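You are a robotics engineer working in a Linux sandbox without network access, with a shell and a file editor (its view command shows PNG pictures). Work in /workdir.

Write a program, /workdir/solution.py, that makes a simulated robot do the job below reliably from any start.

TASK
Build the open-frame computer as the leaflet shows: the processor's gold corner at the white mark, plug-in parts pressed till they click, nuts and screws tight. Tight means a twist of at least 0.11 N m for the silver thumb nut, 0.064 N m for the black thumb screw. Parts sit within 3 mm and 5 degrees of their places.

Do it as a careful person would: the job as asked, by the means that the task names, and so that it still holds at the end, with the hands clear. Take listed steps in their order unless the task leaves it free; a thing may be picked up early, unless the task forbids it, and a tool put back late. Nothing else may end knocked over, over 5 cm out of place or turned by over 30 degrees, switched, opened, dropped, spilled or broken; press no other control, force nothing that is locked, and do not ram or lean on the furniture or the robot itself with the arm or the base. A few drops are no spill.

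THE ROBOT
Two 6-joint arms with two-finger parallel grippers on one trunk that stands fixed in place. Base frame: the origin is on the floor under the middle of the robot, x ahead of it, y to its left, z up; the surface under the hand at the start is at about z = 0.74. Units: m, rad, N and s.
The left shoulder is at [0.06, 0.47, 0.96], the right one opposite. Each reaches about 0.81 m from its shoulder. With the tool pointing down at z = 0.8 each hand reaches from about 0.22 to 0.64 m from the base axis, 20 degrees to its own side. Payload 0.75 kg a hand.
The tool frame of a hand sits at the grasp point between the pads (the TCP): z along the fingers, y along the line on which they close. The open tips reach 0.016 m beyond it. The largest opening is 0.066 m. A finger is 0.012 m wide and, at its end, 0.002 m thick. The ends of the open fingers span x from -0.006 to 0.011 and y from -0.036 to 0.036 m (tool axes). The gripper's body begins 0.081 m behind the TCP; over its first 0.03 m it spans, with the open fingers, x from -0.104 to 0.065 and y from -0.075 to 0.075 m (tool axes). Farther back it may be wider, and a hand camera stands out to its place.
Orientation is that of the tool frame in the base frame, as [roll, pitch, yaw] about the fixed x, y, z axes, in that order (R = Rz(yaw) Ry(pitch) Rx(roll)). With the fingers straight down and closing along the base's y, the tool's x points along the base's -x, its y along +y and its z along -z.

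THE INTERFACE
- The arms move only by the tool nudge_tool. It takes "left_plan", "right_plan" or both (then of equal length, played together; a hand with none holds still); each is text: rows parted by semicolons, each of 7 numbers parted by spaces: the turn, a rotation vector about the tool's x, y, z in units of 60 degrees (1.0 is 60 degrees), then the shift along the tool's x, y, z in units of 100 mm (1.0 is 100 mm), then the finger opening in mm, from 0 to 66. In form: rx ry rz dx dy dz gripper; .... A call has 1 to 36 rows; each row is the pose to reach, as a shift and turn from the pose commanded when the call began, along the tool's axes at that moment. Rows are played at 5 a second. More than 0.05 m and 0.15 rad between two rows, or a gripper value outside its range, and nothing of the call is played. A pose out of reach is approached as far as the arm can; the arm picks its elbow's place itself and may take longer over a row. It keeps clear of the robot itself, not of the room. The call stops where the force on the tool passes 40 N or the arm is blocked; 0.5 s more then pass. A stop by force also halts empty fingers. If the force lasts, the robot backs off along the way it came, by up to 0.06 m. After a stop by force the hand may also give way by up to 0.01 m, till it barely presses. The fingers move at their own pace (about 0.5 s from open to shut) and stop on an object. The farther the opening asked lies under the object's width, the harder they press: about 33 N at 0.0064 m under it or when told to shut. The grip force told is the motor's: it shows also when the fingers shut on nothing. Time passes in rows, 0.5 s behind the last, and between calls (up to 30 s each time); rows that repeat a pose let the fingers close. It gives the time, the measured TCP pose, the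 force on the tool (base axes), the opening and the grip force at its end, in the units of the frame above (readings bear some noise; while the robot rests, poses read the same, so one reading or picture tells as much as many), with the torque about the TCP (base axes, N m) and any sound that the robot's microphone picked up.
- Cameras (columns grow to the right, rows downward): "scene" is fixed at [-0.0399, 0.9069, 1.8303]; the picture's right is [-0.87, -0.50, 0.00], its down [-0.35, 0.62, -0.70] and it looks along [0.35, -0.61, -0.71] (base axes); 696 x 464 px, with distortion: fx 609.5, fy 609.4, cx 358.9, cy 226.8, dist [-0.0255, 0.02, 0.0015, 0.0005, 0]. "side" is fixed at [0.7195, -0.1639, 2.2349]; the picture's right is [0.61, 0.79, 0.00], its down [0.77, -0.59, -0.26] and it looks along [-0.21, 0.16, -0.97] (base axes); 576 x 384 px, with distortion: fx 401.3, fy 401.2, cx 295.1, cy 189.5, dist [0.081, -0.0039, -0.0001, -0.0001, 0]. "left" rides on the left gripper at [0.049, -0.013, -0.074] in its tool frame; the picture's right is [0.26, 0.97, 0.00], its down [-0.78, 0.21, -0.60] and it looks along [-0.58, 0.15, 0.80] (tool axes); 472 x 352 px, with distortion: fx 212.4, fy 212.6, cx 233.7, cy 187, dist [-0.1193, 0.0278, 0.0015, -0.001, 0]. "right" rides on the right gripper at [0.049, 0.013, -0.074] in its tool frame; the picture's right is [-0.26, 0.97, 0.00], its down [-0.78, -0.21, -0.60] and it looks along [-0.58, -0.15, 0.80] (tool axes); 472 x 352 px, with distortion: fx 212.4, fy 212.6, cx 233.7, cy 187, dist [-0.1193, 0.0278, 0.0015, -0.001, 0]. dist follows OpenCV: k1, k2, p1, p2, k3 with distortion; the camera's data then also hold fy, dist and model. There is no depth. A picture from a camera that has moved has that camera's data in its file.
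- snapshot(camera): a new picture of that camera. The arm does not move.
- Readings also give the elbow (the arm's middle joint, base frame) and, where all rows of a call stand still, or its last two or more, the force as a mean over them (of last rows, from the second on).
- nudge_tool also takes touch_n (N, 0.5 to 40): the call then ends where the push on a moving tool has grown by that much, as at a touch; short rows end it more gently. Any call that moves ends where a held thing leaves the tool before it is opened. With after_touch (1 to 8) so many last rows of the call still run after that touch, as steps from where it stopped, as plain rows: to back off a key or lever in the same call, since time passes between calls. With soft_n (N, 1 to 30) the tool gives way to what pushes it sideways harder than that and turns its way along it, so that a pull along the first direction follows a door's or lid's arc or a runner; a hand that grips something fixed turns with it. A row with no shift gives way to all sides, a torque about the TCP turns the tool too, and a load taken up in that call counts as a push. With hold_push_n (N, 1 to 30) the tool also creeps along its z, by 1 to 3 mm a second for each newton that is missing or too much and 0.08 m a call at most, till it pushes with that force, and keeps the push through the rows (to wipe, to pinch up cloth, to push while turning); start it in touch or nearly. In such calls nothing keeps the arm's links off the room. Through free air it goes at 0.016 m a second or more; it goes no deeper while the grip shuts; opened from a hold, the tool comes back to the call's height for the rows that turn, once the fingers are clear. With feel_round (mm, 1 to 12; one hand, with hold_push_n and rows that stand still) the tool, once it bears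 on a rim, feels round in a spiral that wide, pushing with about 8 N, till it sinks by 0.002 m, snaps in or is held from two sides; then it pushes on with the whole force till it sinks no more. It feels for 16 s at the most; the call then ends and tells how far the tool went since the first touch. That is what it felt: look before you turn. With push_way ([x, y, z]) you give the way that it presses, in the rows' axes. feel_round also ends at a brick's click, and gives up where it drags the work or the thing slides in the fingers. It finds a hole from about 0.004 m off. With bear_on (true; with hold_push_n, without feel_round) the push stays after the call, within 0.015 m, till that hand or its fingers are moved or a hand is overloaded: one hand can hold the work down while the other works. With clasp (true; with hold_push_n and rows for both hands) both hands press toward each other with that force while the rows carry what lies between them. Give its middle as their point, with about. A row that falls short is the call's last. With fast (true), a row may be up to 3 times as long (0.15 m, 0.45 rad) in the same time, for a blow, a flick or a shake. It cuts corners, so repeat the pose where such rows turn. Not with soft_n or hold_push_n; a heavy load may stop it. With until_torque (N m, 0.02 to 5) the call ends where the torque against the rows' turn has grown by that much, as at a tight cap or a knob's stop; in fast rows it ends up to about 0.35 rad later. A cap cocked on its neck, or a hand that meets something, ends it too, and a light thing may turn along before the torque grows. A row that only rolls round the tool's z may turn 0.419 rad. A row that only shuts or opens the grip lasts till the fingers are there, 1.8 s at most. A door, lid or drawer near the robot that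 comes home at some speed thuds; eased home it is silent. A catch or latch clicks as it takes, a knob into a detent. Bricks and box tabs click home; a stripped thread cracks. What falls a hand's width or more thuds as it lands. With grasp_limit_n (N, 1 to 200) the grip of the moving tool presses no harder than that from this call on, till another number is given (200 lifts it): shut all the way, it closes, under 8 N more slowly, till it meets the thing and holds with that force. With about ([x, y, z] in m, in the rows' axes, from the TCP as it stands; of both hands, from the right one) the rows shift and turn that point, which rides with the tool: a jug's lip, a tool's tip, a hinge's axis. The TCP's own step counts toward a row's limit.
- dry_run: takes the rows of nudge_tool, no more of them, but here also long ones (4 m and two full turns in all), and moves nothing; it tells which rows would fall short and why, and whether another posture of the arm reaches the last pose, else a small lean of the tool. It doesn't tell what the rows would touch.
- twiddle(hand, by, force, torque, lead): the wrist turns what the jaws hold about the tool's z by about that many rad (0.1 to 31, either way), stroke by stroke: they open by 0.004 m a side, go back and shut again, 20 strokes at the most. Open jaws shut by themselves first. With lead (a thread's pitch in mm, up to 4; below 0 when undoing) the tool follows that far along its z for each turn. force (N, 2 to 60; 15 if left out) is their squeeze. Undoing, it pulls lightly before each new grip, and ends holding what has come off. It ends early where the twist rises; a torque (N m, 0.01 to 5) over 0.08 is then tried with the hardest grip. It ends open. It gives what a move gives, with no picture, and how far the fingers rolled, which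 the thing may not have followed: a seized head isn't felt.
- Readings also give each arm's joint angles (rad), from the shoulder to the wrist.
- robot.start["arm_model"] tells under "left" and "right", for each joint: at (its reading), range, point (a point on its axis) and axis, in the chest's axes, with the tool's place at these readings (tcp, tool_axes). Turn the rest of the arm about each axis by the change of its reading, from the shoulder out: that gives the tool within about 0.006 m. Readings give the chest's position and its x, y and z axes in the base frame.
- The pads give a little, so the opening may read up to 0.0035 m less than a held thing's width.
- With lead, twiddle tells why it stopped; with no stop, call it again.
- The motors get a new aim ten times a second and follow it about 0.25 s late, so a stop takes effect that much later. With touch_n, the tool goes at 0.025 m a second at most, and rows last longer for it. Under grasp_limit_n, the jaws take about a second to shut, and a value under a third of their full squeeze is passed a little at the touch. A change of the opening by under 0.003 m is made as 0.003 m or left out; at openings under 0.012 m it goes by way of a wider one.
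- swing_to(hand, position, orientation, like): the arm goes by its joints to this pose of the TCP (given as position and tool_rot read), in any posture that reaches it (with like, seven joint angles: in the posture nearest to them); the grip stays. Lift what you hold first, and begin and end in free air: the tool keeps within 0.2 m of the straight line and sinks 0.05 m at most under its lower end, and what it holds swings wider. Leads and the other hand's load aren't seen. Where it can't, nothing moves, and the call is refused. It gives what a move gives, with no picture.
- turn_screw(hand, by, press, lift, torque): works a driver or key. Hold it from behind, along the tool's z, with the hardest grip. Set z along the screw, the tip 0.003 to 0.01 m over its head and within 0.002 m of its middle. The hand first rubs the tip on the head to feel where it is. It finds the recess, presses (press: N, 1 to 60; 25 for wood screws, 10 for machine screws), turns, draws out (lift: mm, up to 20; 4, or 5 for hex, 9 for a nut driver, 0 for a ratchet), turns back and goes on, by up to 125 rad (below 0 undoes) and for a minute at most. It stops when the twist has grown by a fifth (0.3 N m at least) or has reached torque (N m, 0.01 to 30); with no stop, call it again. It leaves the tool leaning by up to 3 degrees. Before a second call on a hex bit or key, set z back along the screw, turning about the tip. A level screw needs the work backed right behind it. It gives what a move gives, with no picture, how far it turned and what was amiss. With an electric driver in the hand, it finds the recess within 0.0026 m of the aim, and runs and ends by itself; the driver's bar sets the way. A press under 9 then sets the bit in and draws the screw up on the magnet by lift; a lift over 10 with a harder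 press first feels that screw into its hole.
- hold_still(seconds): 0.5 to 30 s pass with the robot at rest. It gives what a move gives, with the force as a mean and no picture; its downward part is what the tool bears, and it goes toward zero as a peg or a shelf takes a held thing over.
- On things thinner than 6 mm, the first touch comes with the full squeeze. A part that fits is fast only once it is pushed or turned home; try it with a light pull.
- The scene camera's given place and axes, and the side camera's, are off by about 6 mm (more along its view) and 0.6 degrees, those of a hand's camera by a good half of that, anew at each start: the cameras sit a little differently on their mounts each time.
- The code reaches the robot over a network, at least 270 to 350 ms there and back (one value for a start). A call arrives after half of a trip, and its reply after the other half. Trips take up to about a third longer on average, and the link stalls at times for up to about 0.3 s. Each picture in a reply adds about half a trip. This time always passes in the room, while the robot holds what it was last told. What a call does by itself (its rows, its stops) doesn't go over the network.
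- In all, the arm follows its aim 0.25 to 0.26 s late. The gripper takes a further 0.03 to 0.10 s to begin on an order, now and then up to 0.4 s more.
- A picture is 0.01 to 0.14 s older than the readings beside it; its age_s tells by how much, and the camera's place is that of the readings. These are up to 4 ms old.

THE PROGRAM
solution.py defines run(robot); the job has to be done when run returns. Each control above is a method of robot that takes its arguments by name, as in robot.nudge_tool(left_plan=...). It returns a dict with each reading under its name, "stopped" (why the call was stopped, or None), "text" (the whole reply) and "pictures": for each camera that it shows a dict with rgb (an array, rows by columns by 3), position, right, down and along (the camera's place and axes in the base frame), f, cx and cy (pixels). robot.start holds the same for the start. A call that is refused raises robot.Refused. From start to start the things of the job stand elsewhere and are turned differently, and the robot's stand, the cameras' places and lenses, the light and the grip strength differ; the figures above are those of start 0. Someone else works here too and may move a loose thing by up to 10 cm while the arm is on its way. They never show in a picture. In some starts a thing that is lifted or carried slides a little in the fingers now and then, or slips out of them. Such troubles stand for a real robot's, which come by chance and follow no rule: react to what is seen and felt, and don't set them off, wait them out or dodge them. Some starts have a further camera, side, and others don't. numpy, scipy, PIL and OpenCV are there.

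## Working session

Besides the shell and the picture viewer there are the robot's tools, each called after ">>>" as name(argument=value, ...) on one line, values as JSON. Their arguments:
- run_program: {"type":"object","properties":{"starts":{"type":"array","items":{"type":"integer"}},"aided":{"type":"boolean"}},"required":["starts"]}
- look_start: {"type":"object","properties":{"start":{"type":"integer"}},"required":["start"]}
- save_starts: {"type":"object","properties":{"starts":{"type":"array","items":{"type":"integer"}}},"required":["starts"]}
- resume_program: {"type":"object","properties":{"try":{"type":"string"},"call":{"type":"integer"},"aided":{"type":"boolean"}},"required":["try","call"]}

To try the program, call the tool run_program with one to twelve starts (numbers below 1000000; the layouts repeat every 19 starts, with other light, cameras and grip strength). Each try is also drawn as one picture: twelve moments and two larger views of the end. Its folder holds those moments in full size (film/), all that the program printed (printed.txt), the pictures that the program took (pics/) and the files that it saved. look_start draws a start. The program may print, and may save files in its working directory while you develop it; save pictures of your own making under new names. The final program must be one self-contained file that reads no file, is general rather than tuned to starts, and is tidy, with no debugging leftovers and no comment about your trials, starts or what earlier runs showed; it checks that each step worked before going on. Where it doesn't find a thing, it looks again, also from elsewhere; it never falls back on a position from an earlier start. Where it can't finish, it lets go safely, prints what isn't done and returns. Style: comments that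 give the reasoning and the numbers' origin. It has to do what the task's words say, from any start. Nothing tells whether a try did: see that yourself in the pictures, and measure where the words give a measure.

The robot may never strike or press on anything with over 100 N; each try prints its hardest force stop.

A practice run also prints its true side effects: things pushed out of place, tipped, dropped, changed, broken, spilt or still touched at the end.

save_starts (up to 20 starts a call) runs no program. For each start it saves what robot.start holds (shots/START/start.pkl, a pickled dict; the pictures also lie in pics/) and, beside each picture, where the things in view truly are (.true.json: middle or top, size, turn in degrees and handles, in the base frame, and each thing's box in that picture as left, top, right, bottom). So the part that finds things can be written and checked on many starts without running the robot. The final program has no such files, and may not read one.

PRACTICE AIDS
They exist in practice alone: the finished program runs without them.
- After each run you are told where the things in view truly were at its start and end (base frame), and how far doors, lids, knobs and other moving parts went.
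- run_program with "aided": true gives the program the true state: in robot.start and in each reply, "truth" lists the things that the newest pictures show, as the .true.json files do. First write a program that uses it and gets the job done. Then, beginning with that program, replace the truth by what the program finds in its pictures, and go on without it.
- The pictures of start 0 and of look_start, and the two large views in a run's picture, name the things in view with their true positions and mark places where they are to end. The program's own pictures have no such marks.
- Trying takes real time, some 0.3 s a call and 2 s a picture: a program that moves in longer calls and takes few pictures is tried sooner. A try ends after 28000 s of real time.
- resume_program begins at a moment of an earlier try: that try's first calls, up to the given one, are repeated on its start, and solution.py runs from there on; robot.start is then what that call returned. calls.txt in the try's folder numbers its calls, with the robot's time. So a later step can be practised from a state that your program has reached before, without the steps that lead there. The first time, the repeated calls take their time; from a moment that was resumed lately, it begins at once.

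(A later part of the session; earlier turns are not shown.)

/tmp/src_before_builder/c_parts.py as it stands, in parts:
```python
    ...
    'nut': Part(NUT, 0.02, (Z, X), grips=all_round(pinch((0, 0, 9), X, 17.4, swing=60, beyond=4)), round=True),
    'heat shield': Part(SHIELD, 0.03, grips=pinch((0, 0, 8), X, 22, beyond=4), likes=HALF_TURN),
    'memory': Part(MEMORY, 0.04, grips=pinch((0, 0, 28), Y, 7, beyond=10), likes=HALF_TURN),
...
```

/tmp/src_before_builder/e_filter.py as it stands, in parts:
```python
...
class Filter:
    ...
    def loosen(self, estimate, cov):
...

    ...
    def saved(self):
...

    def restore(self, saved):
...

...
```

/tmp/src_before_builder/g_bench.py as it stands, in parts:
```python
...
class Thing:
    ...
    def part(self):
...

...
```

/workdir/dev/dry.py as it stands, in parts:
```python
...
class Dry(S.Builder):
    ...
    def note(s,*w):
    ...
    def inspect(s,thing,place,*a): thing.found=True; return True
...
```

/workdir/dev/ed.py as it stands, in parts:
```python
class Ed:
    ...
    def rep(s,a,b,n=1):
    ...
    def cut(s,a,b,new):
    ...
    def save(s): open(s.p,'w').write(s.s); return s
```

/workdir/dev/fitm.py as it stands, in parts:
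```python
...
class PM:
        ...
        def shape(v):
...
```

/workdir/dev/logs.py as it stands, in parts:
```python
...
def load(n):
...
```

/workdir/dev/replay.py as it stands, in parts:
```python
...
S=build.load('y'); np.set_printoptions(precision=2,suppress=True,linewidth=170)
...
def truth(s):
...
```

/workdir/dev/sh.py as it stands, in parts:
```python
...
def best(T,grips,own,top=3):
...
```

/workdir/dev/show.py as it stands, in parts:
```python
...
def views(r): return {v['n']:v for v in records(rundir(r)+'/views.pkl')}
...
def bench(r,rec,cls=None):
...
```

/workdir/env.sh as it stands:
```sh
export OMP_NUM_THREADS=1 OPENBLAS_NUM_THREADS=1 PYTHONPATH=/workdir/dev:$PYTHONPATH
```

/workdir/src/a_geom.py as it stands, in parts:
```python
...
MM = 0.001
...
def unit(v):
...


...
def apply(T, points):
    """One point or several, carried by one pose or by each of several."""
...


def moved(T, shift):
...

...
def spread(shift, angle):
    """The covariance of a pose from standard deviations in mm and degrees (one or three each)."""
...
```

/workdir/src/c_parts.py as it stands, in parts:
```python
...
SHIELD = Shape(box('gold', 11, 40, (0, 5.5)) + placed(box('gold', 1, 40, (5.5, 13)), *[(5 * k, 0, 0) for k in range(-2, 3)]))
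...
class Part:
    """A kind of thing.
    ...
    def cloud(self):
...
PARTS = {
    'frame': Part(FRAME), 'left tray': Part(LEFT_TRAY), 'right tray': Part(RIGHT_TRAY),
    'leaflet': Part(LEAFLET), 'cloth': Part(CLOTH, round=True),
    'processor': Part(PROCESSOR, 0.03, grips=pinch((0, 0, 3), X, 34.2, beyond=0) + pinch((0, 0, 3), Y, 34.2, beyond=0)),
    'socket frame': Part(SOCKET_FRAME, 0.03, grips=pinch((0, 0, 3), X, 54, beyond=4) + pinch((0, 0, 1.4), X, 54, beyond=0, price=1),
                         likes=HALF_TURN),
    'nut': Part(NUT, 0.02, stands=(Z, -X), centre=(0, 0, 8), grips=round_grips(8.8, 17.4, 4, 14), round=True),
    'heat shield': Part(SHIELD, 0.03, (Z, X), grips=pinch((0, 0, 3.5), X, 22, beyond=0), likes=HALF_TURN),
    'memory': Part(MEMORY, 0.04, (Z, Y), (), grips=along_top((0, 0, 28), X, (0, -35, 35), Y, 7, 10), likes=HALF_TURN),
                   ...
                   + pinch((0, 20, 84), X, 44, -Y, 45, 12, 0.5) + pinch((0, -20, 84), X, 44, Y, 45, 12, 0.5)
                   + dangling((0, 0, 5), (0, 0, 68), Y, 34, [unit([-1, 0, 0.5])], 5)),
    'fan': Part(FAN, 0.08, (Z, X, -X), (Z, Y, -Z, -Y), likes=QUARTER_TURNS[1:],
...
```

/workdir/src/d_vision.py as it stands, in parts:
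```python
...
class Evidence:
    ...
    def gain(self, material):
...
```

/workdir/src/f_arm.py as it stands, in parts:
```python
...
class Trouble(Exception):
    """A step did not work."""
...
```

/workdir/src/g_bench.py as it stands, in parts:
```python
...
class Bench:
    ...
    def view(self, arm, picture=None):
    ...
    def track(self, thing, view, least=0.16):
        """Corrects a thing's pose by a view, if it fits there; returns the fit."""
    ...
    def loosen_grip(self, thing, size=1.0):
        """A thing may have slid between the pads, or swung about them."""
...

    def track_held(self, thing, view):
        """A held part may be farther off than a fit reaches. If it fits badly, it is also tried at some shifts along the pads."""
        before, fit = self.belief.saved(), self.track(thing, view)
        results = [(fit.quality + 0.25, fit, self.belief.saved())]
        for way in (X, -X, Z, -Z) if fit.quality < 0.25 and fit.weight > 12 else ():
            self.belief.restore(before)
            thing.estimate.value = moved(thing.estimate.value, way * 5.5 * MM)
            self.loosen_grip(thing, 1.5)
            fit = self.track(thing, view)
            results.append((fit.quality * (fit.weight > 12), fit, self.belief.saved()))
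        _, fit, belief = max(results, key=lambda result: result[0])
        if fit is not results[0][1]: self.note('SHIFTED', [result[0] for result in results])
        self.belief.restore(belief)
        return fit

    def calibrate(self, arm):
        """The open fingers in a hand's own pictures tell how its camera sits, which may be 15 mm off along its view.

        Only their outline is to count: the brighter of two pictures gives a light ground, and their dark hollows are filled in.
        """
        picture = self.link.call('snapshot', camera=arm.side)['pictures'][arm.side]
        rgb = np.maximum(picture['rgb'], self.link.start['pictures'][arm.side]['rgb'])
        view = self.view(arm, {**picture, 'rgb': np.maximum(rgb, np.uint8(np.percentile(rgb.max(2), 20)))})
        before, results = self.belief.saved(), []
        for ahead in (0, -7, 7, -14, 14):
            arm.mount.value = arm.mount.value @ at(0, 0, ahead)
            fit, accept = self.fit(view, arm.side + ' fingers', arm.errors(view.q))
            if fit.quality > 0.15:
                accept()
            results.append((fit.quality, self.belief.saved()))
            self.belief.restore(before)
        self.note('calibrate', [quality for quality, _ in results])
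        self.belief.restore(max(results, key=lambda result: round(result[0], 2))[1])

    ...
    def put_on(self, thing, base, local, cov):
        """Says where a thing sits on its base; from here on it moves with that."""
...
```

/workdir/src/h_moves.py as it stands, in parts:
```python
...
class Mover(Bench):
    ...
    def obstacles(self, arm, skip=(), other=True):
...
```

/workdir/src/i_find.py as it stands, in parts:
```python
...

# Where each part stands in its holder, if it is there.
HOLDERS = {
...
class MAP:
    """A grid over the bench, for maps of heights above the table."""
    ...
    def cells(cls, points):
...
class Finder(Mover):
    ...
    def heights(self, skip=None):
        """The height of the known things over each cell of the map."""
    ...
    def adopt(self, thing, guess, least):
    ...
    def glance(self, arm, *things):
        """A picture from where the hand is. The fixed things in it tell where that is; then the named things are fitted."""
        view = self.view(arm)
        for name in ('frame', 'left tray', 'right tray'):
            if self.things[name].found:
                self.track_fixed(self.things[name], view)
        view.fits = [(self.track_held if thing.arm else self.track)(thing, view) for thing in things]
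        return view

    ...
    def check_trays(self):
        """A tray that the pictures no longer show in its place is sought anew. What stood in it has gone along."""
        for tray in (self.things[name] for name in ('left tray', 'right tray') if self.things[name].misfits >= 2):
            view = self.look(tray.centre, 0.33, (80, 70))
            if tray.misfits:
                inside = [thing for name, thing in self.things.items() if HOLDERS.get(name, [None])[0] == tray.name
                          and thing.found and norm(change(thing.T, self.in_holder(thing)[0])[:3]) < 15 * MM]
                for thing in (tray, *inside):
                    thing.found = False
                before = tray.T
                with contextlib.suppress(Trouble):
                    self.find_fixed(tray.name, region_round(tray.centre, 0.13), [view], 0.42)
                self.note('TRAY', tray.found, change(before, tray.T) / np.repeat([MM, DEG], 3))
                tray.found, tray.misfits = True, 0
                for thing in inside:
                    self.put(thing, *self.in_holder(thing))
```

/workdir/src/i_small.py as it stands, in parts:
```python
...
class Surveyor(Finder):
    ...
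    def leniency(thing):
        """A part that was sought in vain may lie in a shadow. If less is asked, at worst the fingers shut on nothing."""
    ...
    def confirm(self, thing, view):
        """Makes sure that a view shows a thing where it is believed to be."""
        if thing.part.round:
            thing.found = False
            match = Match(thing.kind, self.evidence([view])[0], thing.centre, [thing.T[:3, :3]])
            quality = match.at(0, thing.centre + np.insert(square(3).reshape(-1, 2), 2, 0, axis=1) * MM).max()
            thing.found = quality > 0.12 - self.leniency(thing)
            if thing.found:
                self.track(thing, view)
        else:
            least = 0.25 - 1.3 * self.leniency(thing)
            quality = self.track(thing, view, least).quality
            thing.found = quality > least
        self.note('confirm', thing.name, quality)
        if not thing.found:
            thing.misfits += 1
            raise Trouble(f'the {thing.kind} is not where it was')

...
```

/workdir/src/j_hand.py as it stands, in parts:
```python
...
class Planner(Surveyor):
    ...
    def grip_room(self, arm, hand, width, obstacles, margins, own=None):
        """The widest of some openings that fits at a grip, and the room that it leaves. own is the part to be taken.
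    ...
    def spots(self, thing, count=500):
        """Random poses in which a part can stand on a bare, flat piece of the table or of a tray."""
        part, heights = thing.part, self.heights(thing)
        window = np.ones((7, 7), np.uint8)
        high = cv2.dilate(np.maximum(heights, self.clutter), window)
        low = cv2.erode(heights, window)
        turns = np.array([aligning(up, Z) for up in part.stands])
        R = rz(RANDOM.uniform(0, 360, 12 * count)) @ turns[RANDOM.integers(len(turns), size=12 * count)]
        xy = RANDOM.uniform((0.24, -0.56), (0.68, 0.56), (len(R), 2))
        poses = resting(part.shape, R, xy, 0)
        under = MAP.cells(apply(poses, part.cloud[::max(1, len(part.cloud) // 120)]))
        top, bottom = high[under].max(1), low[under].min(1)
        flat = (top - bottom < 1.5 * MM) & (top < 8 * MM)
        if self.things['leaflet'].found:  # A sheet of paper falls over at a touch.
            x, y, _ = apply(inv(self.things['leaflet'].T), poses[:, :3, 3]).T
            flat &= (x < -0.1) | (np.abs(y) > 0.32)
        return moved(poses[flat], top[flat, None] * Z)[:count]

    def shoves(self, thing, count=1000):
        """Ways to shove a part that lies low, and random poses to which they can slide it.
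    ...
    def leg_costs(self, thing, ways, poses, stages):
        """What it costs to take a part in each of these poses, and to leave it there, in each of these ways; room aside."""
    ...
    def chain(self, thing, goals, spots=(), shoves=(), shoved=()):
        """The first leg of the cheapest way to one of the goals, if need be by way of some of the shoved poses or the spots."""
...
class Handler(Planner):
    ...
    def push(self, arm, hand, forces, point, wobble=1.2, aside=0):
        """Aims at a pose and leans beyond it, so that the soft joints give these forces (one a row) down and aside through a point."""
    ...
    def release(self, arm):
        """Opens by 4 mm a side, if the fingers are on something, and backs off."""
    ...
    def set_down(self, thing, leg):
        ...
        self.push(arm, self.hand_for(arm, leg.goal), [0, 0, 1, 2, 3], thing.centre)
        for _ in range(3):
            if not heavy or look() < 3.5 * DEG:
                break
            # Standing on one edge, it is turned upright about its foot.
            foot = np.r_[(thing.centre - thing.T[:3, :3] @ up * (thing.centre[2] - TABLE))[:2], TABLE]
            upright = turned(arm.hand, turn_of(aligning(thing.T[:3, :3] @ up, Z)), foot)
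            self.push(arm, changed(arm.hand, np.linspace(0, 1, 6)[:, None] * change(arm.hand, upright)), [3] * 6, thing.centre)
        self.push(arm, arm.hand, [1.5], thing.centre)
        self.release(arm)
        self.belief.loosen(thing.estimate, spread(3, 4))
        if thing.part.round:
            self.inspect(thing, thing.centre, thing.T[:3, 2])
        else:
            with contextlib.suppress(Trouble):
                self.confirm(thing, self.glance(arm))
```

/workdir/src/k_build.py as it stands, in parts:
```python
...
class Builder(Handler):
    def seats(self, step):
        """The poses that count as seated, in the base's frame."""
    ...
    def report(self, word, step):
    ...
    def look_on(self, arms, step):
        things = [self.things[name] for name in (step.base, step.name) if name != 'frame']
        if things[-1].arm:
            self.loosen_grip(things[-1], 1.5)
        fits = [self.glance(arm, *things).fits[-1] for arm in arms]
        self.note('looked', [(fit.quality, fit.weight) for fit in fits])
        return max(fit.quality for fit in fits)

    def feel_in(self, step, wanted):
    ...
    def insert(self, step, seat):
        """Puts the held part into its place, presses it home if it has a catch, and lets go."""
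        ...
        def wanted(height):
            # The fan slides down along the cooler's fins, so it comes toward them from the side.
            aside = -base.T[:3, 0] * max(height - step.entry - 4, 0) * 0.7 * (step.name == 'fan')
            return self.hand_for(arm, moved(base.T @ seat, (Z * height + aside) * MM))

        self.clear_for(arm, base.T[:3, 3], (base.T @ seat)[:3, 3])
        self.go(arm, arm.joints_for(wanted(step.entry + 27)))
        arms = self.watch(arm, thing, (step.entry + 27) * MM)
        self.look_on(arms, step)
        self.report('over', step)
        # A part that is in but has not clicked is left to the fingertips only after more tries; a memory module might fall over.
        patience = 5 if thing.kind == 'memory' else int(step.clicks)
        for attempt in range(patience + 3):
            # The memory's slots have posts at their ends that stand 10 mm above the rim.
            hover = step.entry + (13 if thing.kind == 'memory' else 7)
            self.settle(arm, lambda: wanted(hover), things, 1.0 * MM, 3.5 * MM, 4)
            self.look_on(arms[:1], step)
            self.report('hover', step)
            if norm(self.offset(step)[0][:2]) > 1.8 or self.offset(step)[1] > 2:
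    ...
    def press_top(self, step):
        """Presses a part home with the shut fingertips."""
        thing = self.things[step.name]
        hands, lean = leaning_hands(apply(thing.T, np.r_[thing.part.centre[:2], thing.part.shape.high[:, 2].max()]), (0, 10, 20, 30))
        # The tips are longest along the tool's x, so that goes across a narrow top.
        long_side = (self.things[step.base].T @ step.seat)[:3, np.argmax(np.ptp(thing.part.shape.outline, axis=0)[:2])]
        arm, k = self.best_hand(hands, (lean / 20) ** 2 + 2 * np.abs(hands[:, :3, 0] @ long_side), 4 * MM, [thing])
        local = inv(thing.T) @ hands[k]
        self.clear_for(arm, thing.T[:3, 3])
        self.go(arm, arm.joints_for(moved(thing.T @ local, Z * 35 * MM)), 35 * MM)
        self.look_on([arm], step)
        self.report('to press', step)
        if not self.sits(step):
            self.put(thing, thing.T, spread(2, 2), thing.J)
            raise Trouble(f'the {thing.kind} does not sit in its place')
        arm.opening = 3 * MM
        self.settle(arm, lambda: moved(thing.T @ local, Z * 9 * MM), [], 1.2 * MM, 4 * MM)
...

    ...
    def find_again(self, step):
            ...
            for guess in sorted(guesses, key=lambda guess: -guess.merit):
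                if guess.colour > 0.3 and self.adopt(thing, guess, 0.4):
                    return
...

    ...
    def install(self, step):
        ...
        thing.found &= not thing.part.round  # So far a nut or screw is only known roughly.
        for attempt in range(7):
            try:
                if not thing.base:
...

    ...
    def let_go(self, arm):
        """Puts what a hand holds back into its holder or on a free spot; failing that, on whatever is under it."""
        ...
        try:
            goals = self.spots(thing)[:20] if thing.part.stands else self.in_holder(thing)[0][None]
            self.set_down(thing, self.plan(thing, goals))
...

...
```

View /tmp/a.png

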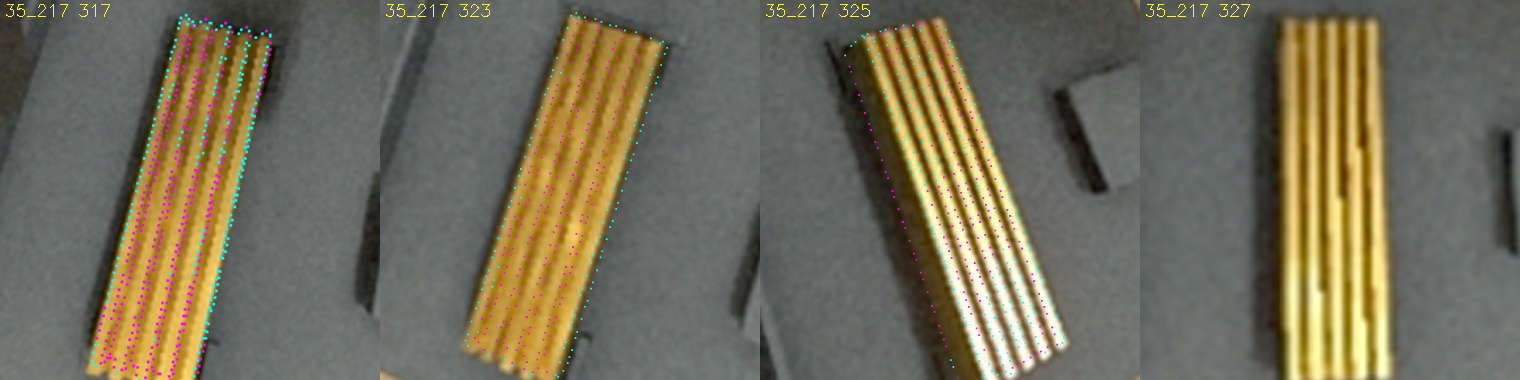

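```bash
cd /workdir/dev; . ../env.sh; cat > /tmp/e.py <<'E'
import sys; sys.path.insert(0,'/workdir/dev')
from ed import Ed
e=Ed('c_parts.py')
e.rep("Y, 34, [unit([-1, 0, 0.5])], 5)","Y, 34, [unit([-1, 0, 0.5]), unit([1, 0, 0.5])], 5)")
e.rep("Part(SHIELD, 0.03, (Z, X), grips","Part(SHIELD, 0.03, grips")

e=Ed('g_bench.py')
e.cut("    def track_held(","    def calibrate(",'''    def track_widely(self, thing, view, shifts, loosen, enough, gain):
        """A part may be farther off than a fit reaches. Unless it fits well enough, it is also tried at these shifts.

        One of them is taken if it is better by gain.
        """
        before, fit = self.belief.saved(), self.track(thing, view, min(enough, 0.16))
        results = [(fit.quality + gain, fit, self.belief.saved())]
        for shift in shifts if fit.quality < enough and fit.weight > 12 else ():
            self.belief.restore(before)
            thing.estimate.value = moved(thing.estimate.value, shift)
            loosen()
            fit = self.track(thing, view)
            results.append((fit.quality * (fit.weight > 12), fit, self.belief.saved()))
        _, fit, belief = max(results, key=lambda result: result[0])
        self.note('widely', [result[0] for result in results])
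        self.belief.restore(belief)
        return fit

    def track_held(self, thing, view):
        return self.track_widely(thing, view, np.array([X, -X, Z, -Z]) * 5.5 * MM, lambda: self.loosen_grip(thing, 1.5), 0.25, 0.25)

''')
E
cat ed.py; grep -n "def put\b" -A12 ../src/g_bench.py; grep -n "def put_on" -A8 ../src/g_bench.py; grep -n "def loosen" -A6 ../src/e_filter.py;  sed -n '/def leniency/,/def confirm/p' ../src/i_small.py | head -5; sed -n '/def inspect/,/def home_region/p' ../src/i_small.py | head -120
```

```text
class Ed:
    def __init__(s,p): s.p=p if '/' in p else '/workdir/src/'+p; s.s=open(s.p).read()
    def rep(s,a,b,n=1):
        assert s.s.count(a)==n or (n==0 and a in s.s),(s.s.count(a),a); s.s=s.s.replace(a,b); return s.save()
    def cut(s,a,b,new):
        i=s.s.index(a); j=s.s.index(b,i) if b else len(s.s); s.s=s.s[:i]+new+s.s[j:]; return s.save()
    def save(s): open(s.p,'w').write(s.s); return s
127:    def put(self, thing, T, cov, J=None):
128-        """Says where a loose thing is."""
129-        thing.found, thing.base = True, None
130-        self.belief.redefine(thing.estimate, T, thing.estimate.J * 0 if J is None else J, cov)
131-
132-    def put_on(self, thing, base, local, cov):
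133-        """Says where a thing sits on its base; from here on it moves with that."""
134-        self.put(thing, local, cov)
135-        thing.base = base
132:    def put_on(self, thing, base, local, cov):
133-        """Says where a thing sits on its base; from here on it moves with that."""
134-        self.put(thing, local, cov)
135-        thing.base = base
32:    def loosen(self, estimate, cov):
33-        self.P[estimate.rows, estimate.rows] += cov
34-
35-    def redefine(self, estimate, value, J, cov):
36-        """Gives an estimate a new value, whose error is J times the old errors plus fresh noise."""
37-        rows = J @ self.P
38-        own = rows @ J.T + cov
    def leniency(thing):
        """A part that was sought in vain may lie in a shadow. If less is asked, at worst the fingers shut on nothing."""
        return min(0.025 * thing.misfits, 0.08)

    def inspect(self, thing, place, axis=0 * Z):
    def inspect(self, thing, place, axis=0 * Z):
        """Looks closely at a place, from above and then from the sides, until one way of lying clearly wins.

        A part that has just been put there with this axis gets a head start for that way of lying.
        """
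        for each in self.loose_small():
            each.found &= each is not thing and norm(each.centre - place) > 14 * MM
        turns, evidence, matches = lies(thing.kind, 12), [], []
        for margin in (np.inf, 0.2, 0.12, 0.07, 0.05, 0.04, 0.03, 0):
            views = [e.view for e in evidence]
            evidence += self.evidence([self.look(place, 0.125, (60, 45, 75) if views else (85, 75, 60), place[None], views)])
            matches.append(Match(thing.kind, evidence[-1], place, turns))
            best, *others = self.ranking(thing.kind, matches, place, turns, 0.14 * (turns[:, :, 2] @ axis > 0.85))
            place, rival = best.place, next(spot for spot in others if spot.T[:3, 2] @ best.T[:3, 2] < 0.8)
            self.note('inspect', thing.name, best.score, rival.score, place * 1e3, best.T[:3, 2])
            if best.score < self.SMALL_GOOD[thing.kind] - 0.1 / len(evidence) - self.leniency(thing) or place[0] < self.table_edge() - 2 * MM:
                return False
            if best.score - rival.score >= margin:
                break
        other = self.best_lie('screw' if thing.kind == 'nut' else 'nut', evidence[:3], place, 20)
        self.note('as other', other.score)
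        if other.score > best.score:
            return False
        about = lever(best.T[:3, 3] - place)
        doubt = about @ spread(np.array([2, 2, 1]), np.array([3, 3, 6])) @ about.T
        return self.adopt(thing, self.weigh(thing, evidence, best.T, doubt, lying=False), -np.inf)

    def sweep(self, region):
        """Views from 0.19 m that cover a region between them."""
        counts = np.ceil((region[1] - region[0]) / (0.18, 0.13)).astype(int)
        views = []
        for cell in np.ndindex(*counts):
            with contextlib.suppress(Trouble):
                place = np.r_[region[0] + (region[1] - region[0]) * (cell + np.array(0.5)) / counts, TABLE + 6 * MM]
                views.append(self.look(place, 0.19, (80, 65), earlier=views[-1:]))
        return views

    def spot_small(self, region):
        """The likely places of the loose nuts and screws in a region. They are put there roughly, to keep the fingers off them."""
        views, loose, spots = self.sweep(region), self.loose_small(), []
        self.check_trays()
        for thing in loose:
            thing.found &= not within(region, thing.centre)
        evidence = self.evidence(views)
        for kind in sorted({thing.kind for thing in loose}):
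            for place in self.marks(kind, evidence, region, 8 if kind == 'nut' else 5):
                sights = [e for e in evidence if e.at(place[None], np.zeros(1, int))[2][0]]
                if sights:
                    spots.append(self.best_lie(kind, sorted(sights, key=lambda e: norm(e.T[:3, 3] - place))[:2], place, 45))
        spots = [spot for spot in sorted(spots, key=lambda spot: -spot.score)
                 if all(other.score < spot.score + 0.15 or norm(other.place - spot.place) > 14 * MM for other in spots)]
        self.note('marks', *[f'{spot.kind[0]}{spot.score:.2f}@{spot.place[0]*1e3:.0f},{spot.place[1]*1e3:.0f}' for spot in spots[:9]])
        for spot, thing in itertools.product(spots, loose):
            vacant = all(norm(each.centre - spot.place) > 14 * MM for each in loose if each.found)
            if thing.kind == spot.kind and spot.score > self.SMALL_GOOD[spot.kind] and vacant and not thing.found:
                self.put(thing, spot.T, spread(3, 10))
        return spots

    def seek_small(self, thing, region, rejected):
        spots = [spot for spot in self.spot_small(region) if spot.kind == thing.kind and spot.score > 0.02
                 and all(norm(spot.place - place) > 10 * MM for place in rejected)]
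        for spot in spots[:4]:
            if self.inspect(thing, spot.place):
                return
            rejected.append(spot.place)
        thing.found, thing.misfits = False, thing.misfits + 1
        raise Trouble(f'the {thing.kind} was not found')

    def home_region(self, thing):
```

```bash
cd /workdir/dev; . ../env.sh; cat > /tmp/e.py <<'E'
import sys; sys.path.insert(0,'/workdir/dev')
from ed import Ed
e=Ed('c_parts.py')
e.rep("Y, 34, [unit([-1, 0, 0.5])], 5)","Y, 34, [unit([-1, 0, 0.5]), unit([1, 0, 0.5])], 5)")
e.rep("Part(SHIELD, 0.03, (Z, X), grips","Part(SHIELD, 0.03, grips")

e=Ed('g_bench.py')
e.cut("    def track_held(","    def calibrate(",'''    def try_shifts(self, thing, view, shifts, loosen, least):
        """A part may be farther off than a fit reaches, so it is tried at these shifts. The best fit is taken if it beats least."""
        before, results = self.belief.saved(), []
        for shift in shifts:
            thing.estimate.value = moved(thing.estimate.value, shift)
            loosen()
            fit = self.track(thing, view)
            results.append((fit.quality * (fit.weight > 12), fit, self.belief.saved()))
            self.belief.restore(before)
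        quality, fit, belief = max(results, key=lambda result: result[0])
        self.note('SHIFTS', least, [result[0] for result in results])
        if quality > least:
            self.belief.restore(belief)
            return fit

    def track_held(self, thing, view):
        fit, accept = self.fit(view, thing.name, thing.J)
        better = fit.quality < 0.25 and fit.weight > 12 and self.try_shifts(
            thing, view, np.array([X, -X, Z, -Z]) * 5.5 * MM, lambda: self.loosen_grip(thing, 1.5), fit.quality + 0.25)
        if not better and fit.quality > 0.16:
            accept()
        return better or fit

''')

e=Ed('i_small.py')
e.rep('''            thing.found = quality > least
''','''            thing.found = quality > least or bool(self.try_shifts(
                thing, view, np.array([0 * X, X, -X, Y, -Y]) @ view.T[:3, :3].T * 6 * MM,
                lambda: self.belief.loosen(thing.estimate, spread(4, 3)), 0.31))
''')

e=Ed('j_hand.py')
e.rep('''        under = MAP.cells(apply(poses, part.cloud[::max(1, len(part.cloud) // 120)]))
        top, bottom = high[under].max(1), low[under].min(1)
        flat = (top - bottom < 1.5 * MM) & (top < 8 * MM)
''','''        points = apply(poses, part.cloud[::max(1, len(part.cloud) // 120)])
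        top, bottom = high[MAP.cells(points)].max(1), low[MAP.cells(points)].min(1)
        # The table ends a few centimetres nearer than the frame and the trays.
        nearest = np.mean([apply(self.things[name].T, PARTS[name].shape.outline)[:, 0].min() for name in FIXED])
        flat = (top - bottom < 1.5 * MM) & (top < 8 * MM) & (points[..., 0].min(1) > nearest + 10 * MM)
''')
e.rep('''        self.push(arm, arm.hand, [1.5], thing.centre)
        self.release(arm)
''','''        self.push(arm, arm.hand, [1.5], thing.centre)
        self.release(arm)
        thing.spots = thing.spots[1:]  # If the way on from here is barred after all, this spot is not to be chosen again.
''')

e=Ed('i_find.py')
e.rep("        for name in ('frame', 'left tray', 'right tray'):\n","        for name in FIXED:\n")
e.rep("for name in ('left tray', 'right tray') if","for name in FIXED[1:] if")
e.rep("# Where each part stands in its holder","FIXED = ('frame', 'left tray', 'right tray')\n# Where each part stands in its holder")

e=Ed('k_build.py')
e.rep("Z * 35 * MM)), 35 * MM)\n","Z * 35 * MM)), max(arm.opening, 35 * MM))  # They may still be round the part.\n")
e.rep('''        self.note('looked', [(fit.quality, fit.weight) for fit in fits])
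        return max(fit.quality for fit in fits)
''','''        self.note('looked', [(fit.quality, fit.weight) for fit in fits])
        return np.mean([fit.quality for fit in fits])
''')
e.rep('''        self.look_on(arms, step)
        self.report('over', step)
''','''        # A screw fits with 0.3 or more, unless it was taken the wrong way round.
        if self.look_on(arms, step) < 0.27 - 2 * self.leniency(thing) and thing.kind == 'screw':
            thing.misfits += 1
            self.let_go(arm)
            raise Trouble('the screw sat askew in the fingers')
        self.report('over', step)
''')
e.rep("self.spots(thing)[:20]","self.spots(thing, 100)")
e.rep("guess.colour > 0.3 and self.adopt(thing, guess, 0.4)","guess.colour > 0.3 and self.adopt(thing, guess, 0.4 if guess.colour < 1.2 else 0.33)")
e.rep("        for attempt in range(7):\n            try:","        for attempt in range(10):\n            try:")
E
python3 /tmp/e.py; grep -n "look_on(" ../src/k_build.py | grep -v "^.*:  *self.look_on\|def look_on"; grep -n "FIXED" ../src/*.py | head; grep -n "self.spots = \|\.spots" ../src/*.py; python3 - <<'E'
import sys; sys.path.insert(0,'/workdir/dev')
from logs import *
P=pickle.load(open('/workdir/dev/poses.pkl','rb'))
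for n in range(19):
    T=truth(n); o=[]
    for k in ('frame','left tray','right tray'):
        p=P[n].get(k,T.get(k)); o.append(S.apply(p,S.PARTS[k].shape.outline)[:,0].min())
    p=P[n].get('frame',T.get('frame')); print(n,np.round(o,3),round(S.apply(p,S.PARTS['frame'].centre)[0]-.197,3))
E
```

```text
141:        if self.look_on(arms, step) < 0.27 - 2 * self.leniency(thing) and thing.kind == 'screw':
../src/i_find.py:7:FIXED = ('frame', 'left tray', 'right tray')
../src/i_find.py:156:        for name in FIXED:
../src/i_find.py:220:        for tray in (self.things[name] for name in FIXED[1:] if self.things[name].misfits >= 2):
../src/j_hand.py:56:        nearest = np.mean([apply(self.things[name].T, PARTS[name].shape.outline)[:, 0].min() for name in FIXED])
../src/g_bench.py:14:        self.spots = []  # where it was last planned to be set down on its way
../src/j_hand.py:177:                spots = [*self.spots(thing), *thing.spots] if thing.part.stands else []
../src/j_hand.py:179:                thing.spots = leg.spots
../src/j_hand.py:435:        thing.spots = thing.spots[1:]  # If the way on from here is barred after all, this spot is not to be chosen again.
../src/k_build.py:398:            goals = self.spots(thing, 100) if thing.part.stands else self.in_holder(thing)[0][None]
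0 [0.27 0.24 0.26] 0.208
1 [0.28 0.26 0.26] 0.213
2 [0.29 0.27 0.28] 0.221
3 [0.27 0.26 0.26] 0.208
4 [0.27 0.26 0.26] 0.21
5 [0.28 0.23 0.27] 0.21
6 [0.28 0.27 0.27] 0.215
7 [0.27 0.23 0.26] 0.205
8 [0.27 0.25 0.26] 0.205
9 [0.27 0.25 0.26] 0.207
10 [0.27 0.26 0.26] 0.208
11 [0.27 0.23 0.26] 0.202
12 [0.27 0.25 0.26] 0.205
13 [0.27 0.24 0.26] 0.205
14 [0.28 0.24 0.26] 0.212
15 [0.32 0.31 0.31] 0.257
16 [0.27 0.25 0.26] 0.21
17 [0.23 0.21 0.21] 0.164
18 [0.23 0.21 0.22] 0.163
```

```bash
cd /workdir/dev; . ../env.sh; python3 - <<'E'
import sys; sys.path.insert(0,'/workdir/dev')
from ed import Ed
Ed('j_hand.py').rep("self.inspect(thing, thing.centre, thing.T[:3, 2])","self.inspect(thing, thing.centre, thing.T[:3, 2] * (not thing.misfits))")
E
cat build.py; cat wrap.py; cat x7.py; (timeout 280 python3 -u dry.py 9,15,17 cooler > /tmp/d1.txt 2>&1 &); timeout 280 python3 -u dry.py 3,12 nut,screw 2>&1 | cut -c1-170 | grep -v twist; cut -c1-170 /tmp/d1.txt
```

```text
"""concatenate the sources into one module"""
import sys,glob,types
def text(files): return ''.join(open(f).read() for f in files)
def load(upto='z'):
    m=types.ModuleType('S'); 
    for f in sorted(glob.glob('/workdir/src/*.py')):
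        if f.split('/')[-1][0]<=upto: exec(compile(open(f).read(),f,'exec'),m.__dict__)
    return m
if __name__=='__main__':
    open('/workdir/solution.py','w').write(text(sorted(glob.glob('/workdir/src/*.py'))+sys.argv[1:]))
    import ast,builtins
    src=open('/workdir/solution.py').read(); tree=ast.parse(src); known=set(dir(builtins)); attrs=set()
    for n in ast.walk(tree):
        if isinstance(n,(ast.FunctionDef,ast.ClassDef)): known.add(n.name); attrs.add(n.name)
        elif isinstance(n,ast.Name) and not isinstance(n.ctx,ast.Load): known.add(n.id); attrs.add(n.id)
        elif isinstance(n,ast.arg): known.add(n.arg)
        elif isinstance(n,ast.alias): known.add((n.asname or n.name).split('.')[0])
        elif isinstance(n,ast.ExceptHandler) and n.name: known.add(n.name)
        elif isinstance(n,ast.Attribute) and not isinstance(n.ctx,ast.Load): attrs.add(n.attr)
    for n in ast.walk(tree):
        if isinstance(n,ast.Name) and n.id not in known: print('UNDEFINED',n.id,n.lineno)
        if isinstance(n,ast.Attribute) and isinstance(n.value,ast.Name) and n.value.id in('self','arm','thing') and n.attr not in attrs: print('NO ATTR',n.attr,n.lineno)
    print(src.count('\n'),'lines')


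# ---- development wrapper ----
import pickle, os, time, traceback, glob, json
START = int(os.getcwd().split('start')[-1].split('_')[0]) if 'start' in os.getcwd() else -1
def fmt(w):
    if isinstance(w, (float, np.floating)): return '%.3g' % w
    if isinstance(w, (list, tuple, np.ndarray)): return '[' + ' '.join(fmt(x) if not isinstance(x, (float, np.floating)) else '%g' % round(float(x), 3 if np.abs(np.array(w, float)).max() < 1 else 1) for x in w) + ']'
    return str(w)
class Tap:
    def __init__(s, robot):
        s.robot, s.start, s.n, s.t = robot, robot.start, 0, robot.start['t']
        s.log = open('log.txt', 'w'); s.calls = open('calls.pkl', 'wb'); s.Refused = getattr(robot, 'Refused', Exception); s.truth = {}
    cap = 1e9
    def __getattr__(s, name):
        def call(**kw):
            if s.t > getattr(s, 'cap', 1e9): s.cap = 1e9; raise TimeoutError('step cap')
            r = getattr(s.robot, name)(**kw); s.n += 1; s.t = r.get('t') or s.t; s.last = r
            for t in r.get('truth') or []:
                if isinstance(t, dict): s.truth.setdefault(t['name'], []).append((s.t, t))
            extra = [l for l in r.get('text', '').split('\n') if l and not l.startswith(('t:', 'left', 'right', 'chest', 'stops so far'))]
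            if name != 'snapshot' and (extra or r.get('stopped')): s.say('  *', name, r.get('stopped'), ' / '.join(extra)[:400])
            pickle.dump((s.n, name, kw, {k: v for k, v in r.items() if k != 'pictures'}), s.calls); s.calls.flush()
            return r
        return call
    def say(s, *w): s.log.write('%d %.0f ' % (s.n, s.t) + ' '.join(fmt(x) for x in w) + '\n'); s.log.flush()
def snapshot_state(B):
    return dict(catches=list(B.link.catches), slips=B.link.slips, belief=B.belief.saved(), floor=B.floor, clutter=np.packbits(B.clutter > 0) if hasattr(B, 'clutter') else None, things={k: (t.found, t.arm and t.arm.side, {'_base': t.base and t.base.name} | {a: b for a, b in vars(t).items() if a not in ('estimate', 'arm', 'found', 'part', 'base')}) for k, t in B.things.items()},
                arms=[{a: b for a, b in vars(arm).items() if isinstance(b, (np.ndarray, float, int))} for arm in B.arms])
def restore_state(B, st):
    B.belief.restore(st['belief']); B.floor = st['floor']; B.link.catches = list(st.get('catches', [])); B.link.slips = st.get('slips', 0)
    if st.get('clutter') is not None: B.clutter = np.unpackbits(st['clutter'])[:np.prod(MAP.SHAPE)].reshape(MAP.SHAPE).astype(np.float32)
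    for arm, d in zip(B.arms, st['arms']): vars(arm).update(d); arm.held = None
    for k, (f, side, d) in st['things'].items():
        t = B.things[k]; vars(t).update(d); t.found = f; t.arm = side and B.arms[side == 'right']
        t.base = B.things.get(d.get('_base')); vars(t).pop('_base', None)
        if t.arm: t.arm.held = t
def make(cls, robot):
    tap = Tap(robot); resumed = robot.start['t'] > 0; os.makedirs('/workdir/states', exist_ok=True)
    if resumed: tap.start = pickle.load(open(f'/workdir/shots/{START % 19}/start.pkl', 'rb'))
    class Dev(cls):
        def note(s, *w): tap.say(*w)
        def view(s, arm, picture=None):
            picture = picture or s.link.call('snapshot', camera=arm.side)['pictures'][arm.side]
            pickle.dump(dict(n=tap.n, side=arm.side, pic=picture, state=snapshot_state(s)), views); views.flush()
            return super().view(arm, picture)
        def mark(s, label):
            s.fingers_to(s.arms[0], s.arms[0].opening, 1)
            pickle.dump((label, snapshot_state(s)), open(f'/workdir/states/{START}_{tap.t:.1f}.pkl', 'wb')); tap.say('MARK', label)
    views = open('views.pkl', 'wb'); B = Dev(tap); B.label = None; B.tap = tap
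    if resumed:
        f = min(glob.glob(f'/workdir/states/{START}_*.pkl'), key=lambda f: abs(float(f.split('_')[-1][:-4]) - robot.start['t']))
        B.label, st = pickle.load(open(f, 'rb')); restore_state(B, st); tap.say('resumed', f, B.label)
        for arm in B.arms: arm.reply = robot.start
    return B
def small_truth(B, kind):
    ts = [t for f in glob.glob(f'/workdir/shots/{START % 19}/pics/*.true.json') for t in json.load(open(f))['things'] if 'thumb ' + kind in t['name']]
    ts = list({tuple(t['centre']): t for t in ts}.values())
    new = [(tt, t) for k, v in B.tap.truth.items() if 'thumb ' + kind in k for tt, t in v]
    if new:
        last = max(tt for tt, t in new); now = [t for tt, t in new if tt == last]
        if len(now) == 2: ts = now
        else:
            B.known = getattr(B, 'known', {}); old = B.known.get(kind, ts)
            k = int(np.argmin([norm(np.array(o['centre']) - now[0]['centre']) for o in old])); ts = [now[0], old[1 - k]]
        B.known = {**getattr(B, 'known', {}), kind: ts}
    return sorted((t for t in ts if abs(t['centre'][1] - B.things['frame'].T[1, 3]) > .13 and t['centre'][2] < .78), key=lambda t: (t['tilt'], t['centre'][1]))
def tell(B, word):
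    for k, v in B.tap.truth.items():
        if word in k:
            for tt, t in v[-2:]:
                if tt == v[-1][0]: B.note('   truth', k, tt, t['centre'], t['yaw'], t['tilt'], t['foot_top_z'])
def self_shift(B):
    t = [v for k, v in B.tap.truth.items() if k == 'card holder'][0][-1][1]
    return np.r_[B.things['right tray'].T[:2, 3] - t['centre'][:2], 0]
class X7(Builder):
    def report(B, word, step):
        super().report(word, step)
        if word in ('let go', 'DONE'): tell(B, step.name.rstrip(' 12').replace('heat ', ''))
    def shove(B, thing, leg):
        tell(B, thing.kind); super().shove(thing, leg); B.glance(leg.arm); tell(B, thing.kind)
SKIP = json.load(open('/workdir/dev/skip.json'))
def run(robot):
    B = make(X7, robot); t0 = time.time(); failed = []
    try:
        if not B.label: B.survey(); B.mark('surveyed')
    except Exception as e:
        B.note('FAILED survey', traceback.format_exc()[-700:]); return
    B.note('not found', [k for k, t in B.things.items() if not t.found])
    names = [s.name for s in STEPS]
    for step in STEPS[names.index(B.label) + 1 if B.label in names else 0:]:
        if str(START) in SKIP and not any(w in step.name for w in SKIP[str(START)].split()): continue
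        if step.base in failed: continue
        B.note('STEP', step.name); t1 = B.tap.t; B.tap.cap = t1 + SKIP.get('cap', 700)
        try: B.install(step)
        except Exception as e:
            B.note('FAILED', step.name, repr(e)[:150] if isinstance(e, Trouble) else traceback.format_exc()[-900:]); failed.append(step.name)
            try:
                if not isinstance(e, Trouble): B.recover(B.things[step.name])
                B.finish()
            except Exception as e: B.note('FAILED finish', traceback.format_exc()[-900:]); break
            if len(failed) > 2: break
        B.tap.cap = 1e9; B.mark(step.name); B.note('TOOK', step.name, B.tap.t - t1, 'real', time.time() - t0, 'cpu', time.process_time())
    B.note('END', failed, B.link.catches); B.finish(); print('failed:', failed)
== layout 3
   0 LEG nut 1 right 0.9945389 True [-0.13 -0.03 -0.99] [-0.07  0.12 -0.99] [ 0.35 -0.01  0.78] [-0.  0.  1.] True 
  cpu 6.2 nut 1
   165 LEG nut 2 right 1.8308 True [-0.27 -0.27 -0.92] [-0.    0.38 -0.92] [0.35 0.08 0.78] [-0. -0.  1.] True 
  cpu 6.8 nut 2
   333 LEG screw 1 right 0.9268238 True [-0.22 -0.13 -0.97] [-0.    0.26 -0.97] [ 0.45 -0.08  0.86] [-0. -0.  1.] True 
  cpu 2.9 screw 1
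   504 LEG screw 2 right 3.1496968 True [-0. -0. -1.] [-0.  1.  0.] [ 0.51 -0.08  0.86] [ 0. -0.  1.] True 
  cpu 4.6 screw 2
sim 675 calls 231 pics 72
== layout 12
   0 LEG nut 1 right 0.95728123 True [-0.11 -0.07 -0.99] [-0.07  0.11 -0.99] [ 0.35 -0.06  0.77] [-0. -0.  1.] True 
  cpu 6.6 nut 1
   166 LEG nut 2 right 1.2950683 True [-0.26  0.   -0.97] [-0.07  0.25 -0.97] [0.35 0.03 0.78] [-0.  0.  1.] True 
  cpu 6.3 nut 2
   334 LEG screw 1 right 8.500548 False [-0.33  0.19 -0.92] [-0.38 -0.04 -0.92] [ 0.33 -0.39  0.75] [-1.  0.  0.] True 
   362 LEG screw 1 right 2.0887768 True [-0.5  -0.05 -0.87] [ 0.    0.87 -0.5 ] [ 0.45 -0.13  0.86] [0. 0. 1.] True 
  cpu 26.9 screw 1
   532 LEG screw 2 right 1.0074663 True [-0.22 -0.13 -0.97] [ 0.07  0.25 -0.97] [ 0.51 -0.13  0.86] [-0. -0.  1.] True 
  cpu 3.0 screw 2
sim 698 calls 243 pics 79
== layout 9
   0 LEG cooler left 12.939421 False [ 0.02 -0.88 -0.47] [ 0.2   0.9  -0.38] [0.55 0.46 0.79] [0. 1. 0.] True 
   41 LEG cooler left 6.3744154 False [-0.  0. -1.] [ 0. -0. -1.] [0.45 0.58 0.79] [0. 1. 0.] True 
   84 LEG cooler left 1.6658366 True [-0.1   0.37 -0.92] [ 0.01 -0.92 -0.38] [ 0.35 -0.01  0.77] [0. 0. 1.] True 
  cpu 16.1 cooler
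sim 127 calls 40 pics 22
== layout 15
cooler: no way to take the cooler to its place; trying again
   0 TROUBLE cooler no way to take the cooler to its place
```

```bash
cd /workdir/dev; . ../env.sh; sleep 45; cut -c1-170 /tmp/d1.txt | tail -n +7; cat > /tmp/q.py <<'E'
import sys; sys.path.insert(0,'/workdir/dev')
from dry import *
B=Dry(15); name='cooler'
for st in S.STEPS:
    if st.name==name: break
    B.put_on(B.things[st.name],B.things[st.base],st.seat,S.spread(1,1))
th=B.things[name]; print(np.round(th.T,3))
goals=B.things['frame'].T@B.seats(st)
for k in range(4):
    t=time.time(); sp=B.spots(th); leg=B.chain(th,goals,sp,*B.shoves(th)); print(len(sp),leg.cost,leg.arm and leg.arm.side,leg.grip and leg.grip.shove,[np.round(np.r_[s[:2,3],s[2,:3]],2) for s in leg.spots],time.time()-t,flush=True)
E
timeout 250 python3 /tmp/q.py
```

```text
== layout 15
cooler: no way to take the cooler to its place; trying again
   0 TROUBLE cooler no way to take the cooler to its place
   7 LEG cooler left 39.21441 False [ 0.21 -0.37 -0.9 ] [-0. -0. -1.] [0.42 0.55 0.86] [ 0.  0. -1.] False 
[[-0.25  0.8  -0.55  0.67]
 [ 0.42  0.6   0.68  0.43]
 [ 0.87 -0.06 -0.49  0.82]
 [ 0.    0.    0.    1.  ]]
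500 47.29067 left [0. 0. 0.] [array([ 0.53,  0.54,  0.  ,  0.  , -1.  ]), array([ 0.61,  0.49,  0.  , -1.  ,  0.  ]), array([ 0.42,  0.56,  0.  , -1.  ,  0.  ]), array([0.58, 0.56, 0.  , 0.  , 1.  ])] 13.089446306228638
500 inf None None [] 9.206048011779785
500 29.398933 left [0. 0. 0.] [array([ 0.49,  0.55,  0.  ,  0.  , -1.  ]), array([0.61, 0.49, 0.  , 1.  , 0.  ]), array([0.59, 0.52, 0.  , 1.  , 0.  ])] 9.422953605651855
500 inf None None [] 7.9950737953186035
```

```bash
cd /workdir/dev; . ../env.sh; cut -c1-170 /tmp/d1.txt | tail -n +7; cat > /tmp/q.py <<'E'
import sys; sys.path.insert(0,'/workdir/dev')
from show import *
import time
np.set_printoptions(precision=2,suppress=True,linewidth=200)
r='35_224'; V=views(r); B,arm=bench(r,V[482]); th=B.things['cooler']; th.tried=[]; th.spots=[]
print(np.round(th.T,3)); st=[s for s in S.STEPS if s.name=='cooler'][0]; goals=B.things['frame'].T@B.seats(st)
sp=B.spots(th,3000); print(len(sp))
H=B.heights(th); im=np.dstack([np.clip(H*6000,0,255),B.clutter*120,np.zeros_like(H)]).astype(np.uint8); im=cv2.resize(im,None,fx=3,fy=3,interpolation=0)
obs=B.obstacles(B.arms[0],[th],other=False)
ways=[(a,g) for a in B.arms for g in th.part.grips]
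poses=np.array([th.T,*sp,*goals]); stages=np.repeat([0,2,3],[1,len(sp),len(goals)])
take,give=B.leg_costs(th,ways,poses,stages)
okg=[k for k in np.nonzero(np.isfinite(give[-1]))[0] if min(B.grip_room(ways[k][0],goals[0]@ways[k][1].carried,.044,obs,[m])[0] for m in (0,4))>0]
print('goal grips',len(okg),[(ways[k][0].side[0],np.round((goals[0]@ways[k][1].carried)[:3,2],1).tolist()) for k in okg[::6]])
tot=take[1:-1][:,okg]+give[-1,okg]; best=tot.min(1)
for i,s in enumerate(sp):
    c=S.apply(s,th.part.centre); x,y=S.MAP.cells(c); side=abs(s[2,1])>.9
    if side: cv2.circle(im,(int(y*3),int(x*3)),2,(255,255,255) if np.isfinite(best[i]) else (90,90,255),-1)
save(np.ascontiguousarray(im[:720][::-1,::-1]))
E
timeout 400 python3 /tmp/q.py
```

```text
== layout 15
cooler: no way to take the cooler to its place; trying again
   0 TROUBLE cooler no way to take the cooler to its place
   7 LEG cooler left 39.21441 False [ 0.21 -0.37 -0.9 ] [-0. -0. -1.] [0.42 0.55 0.86] [ 0.  0. -1.] False 
   52 LEG cooler left 30.198841 False [-0.27  0.27 -0.92] [ 0.6   0.7  -0.38] [0.63 0.49 0.79] [ 0. -1.  0.] True 
   92 LEG cooler left 24.974907 False [ 0.17  0.2  -0.97] [-0.24 -0.1  -0.97] [0.5  0.57 0.79] [ 0. -1.  0.] True 
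   133 LEG cooler left 7.141198 False [ 0.73  0.3  -0.61] [ 0.54  0.28 -0.79] [0.52 0.53 0.74] [0. 0. 1.] True 
   179 LEG cooler left 0.8292533 True [-0.12 -0.06 -0.99] [-0.   -0.13 -0.99] [0.4  0.04 0.77] [0. 0. 1.] True 
  cpu 189.3 cooler
sim 222 calls 72 pics 33
== layout 17
   0 LEG cooler left 16.466722 False [ 0.07 -0.08 -0.99] [-0.  0. -1.] [0.6  0.43 0.86] [ 0.  0. -1.] False 
   32 LEG cooler left 11.237421 False [-0.1  -0.37 -0.92] [ 0.51  0.77 -0.38] [0.54 0.24 0.79] [0. 1. 0.] True 
   74 LEG cooler left 2.4592736 True [-0.14 -0.21 -0.97] [-0.   -0.97 -0.26] [0.31 0.04 0.77] [0. 0. 1.] True 
  cpu 13.9 cooler
sim 123 calls 41 pics 21
[[-0.21 -0.98 -0.    0.47]
 [-0.98  0.21 -0.    0.54]
 [ 0.    0.   -1.    0.86]
 [ 0.    0.    0.    1.  ]]
2527
goal grips 40 [('l', [-0.0, -0.7, -0.7]), ('l', [-0.0, -0.4, -0.9]), ('l', [0.0, 0.0, -1.0]), ('l', [-0.0, -0.9, -0.5]), ('r', [0.0, 0.3, -1.0]), ('r', [0.0, 0.6, -0.8]), ('r', [0.0, 0.8, -0.6])]
```

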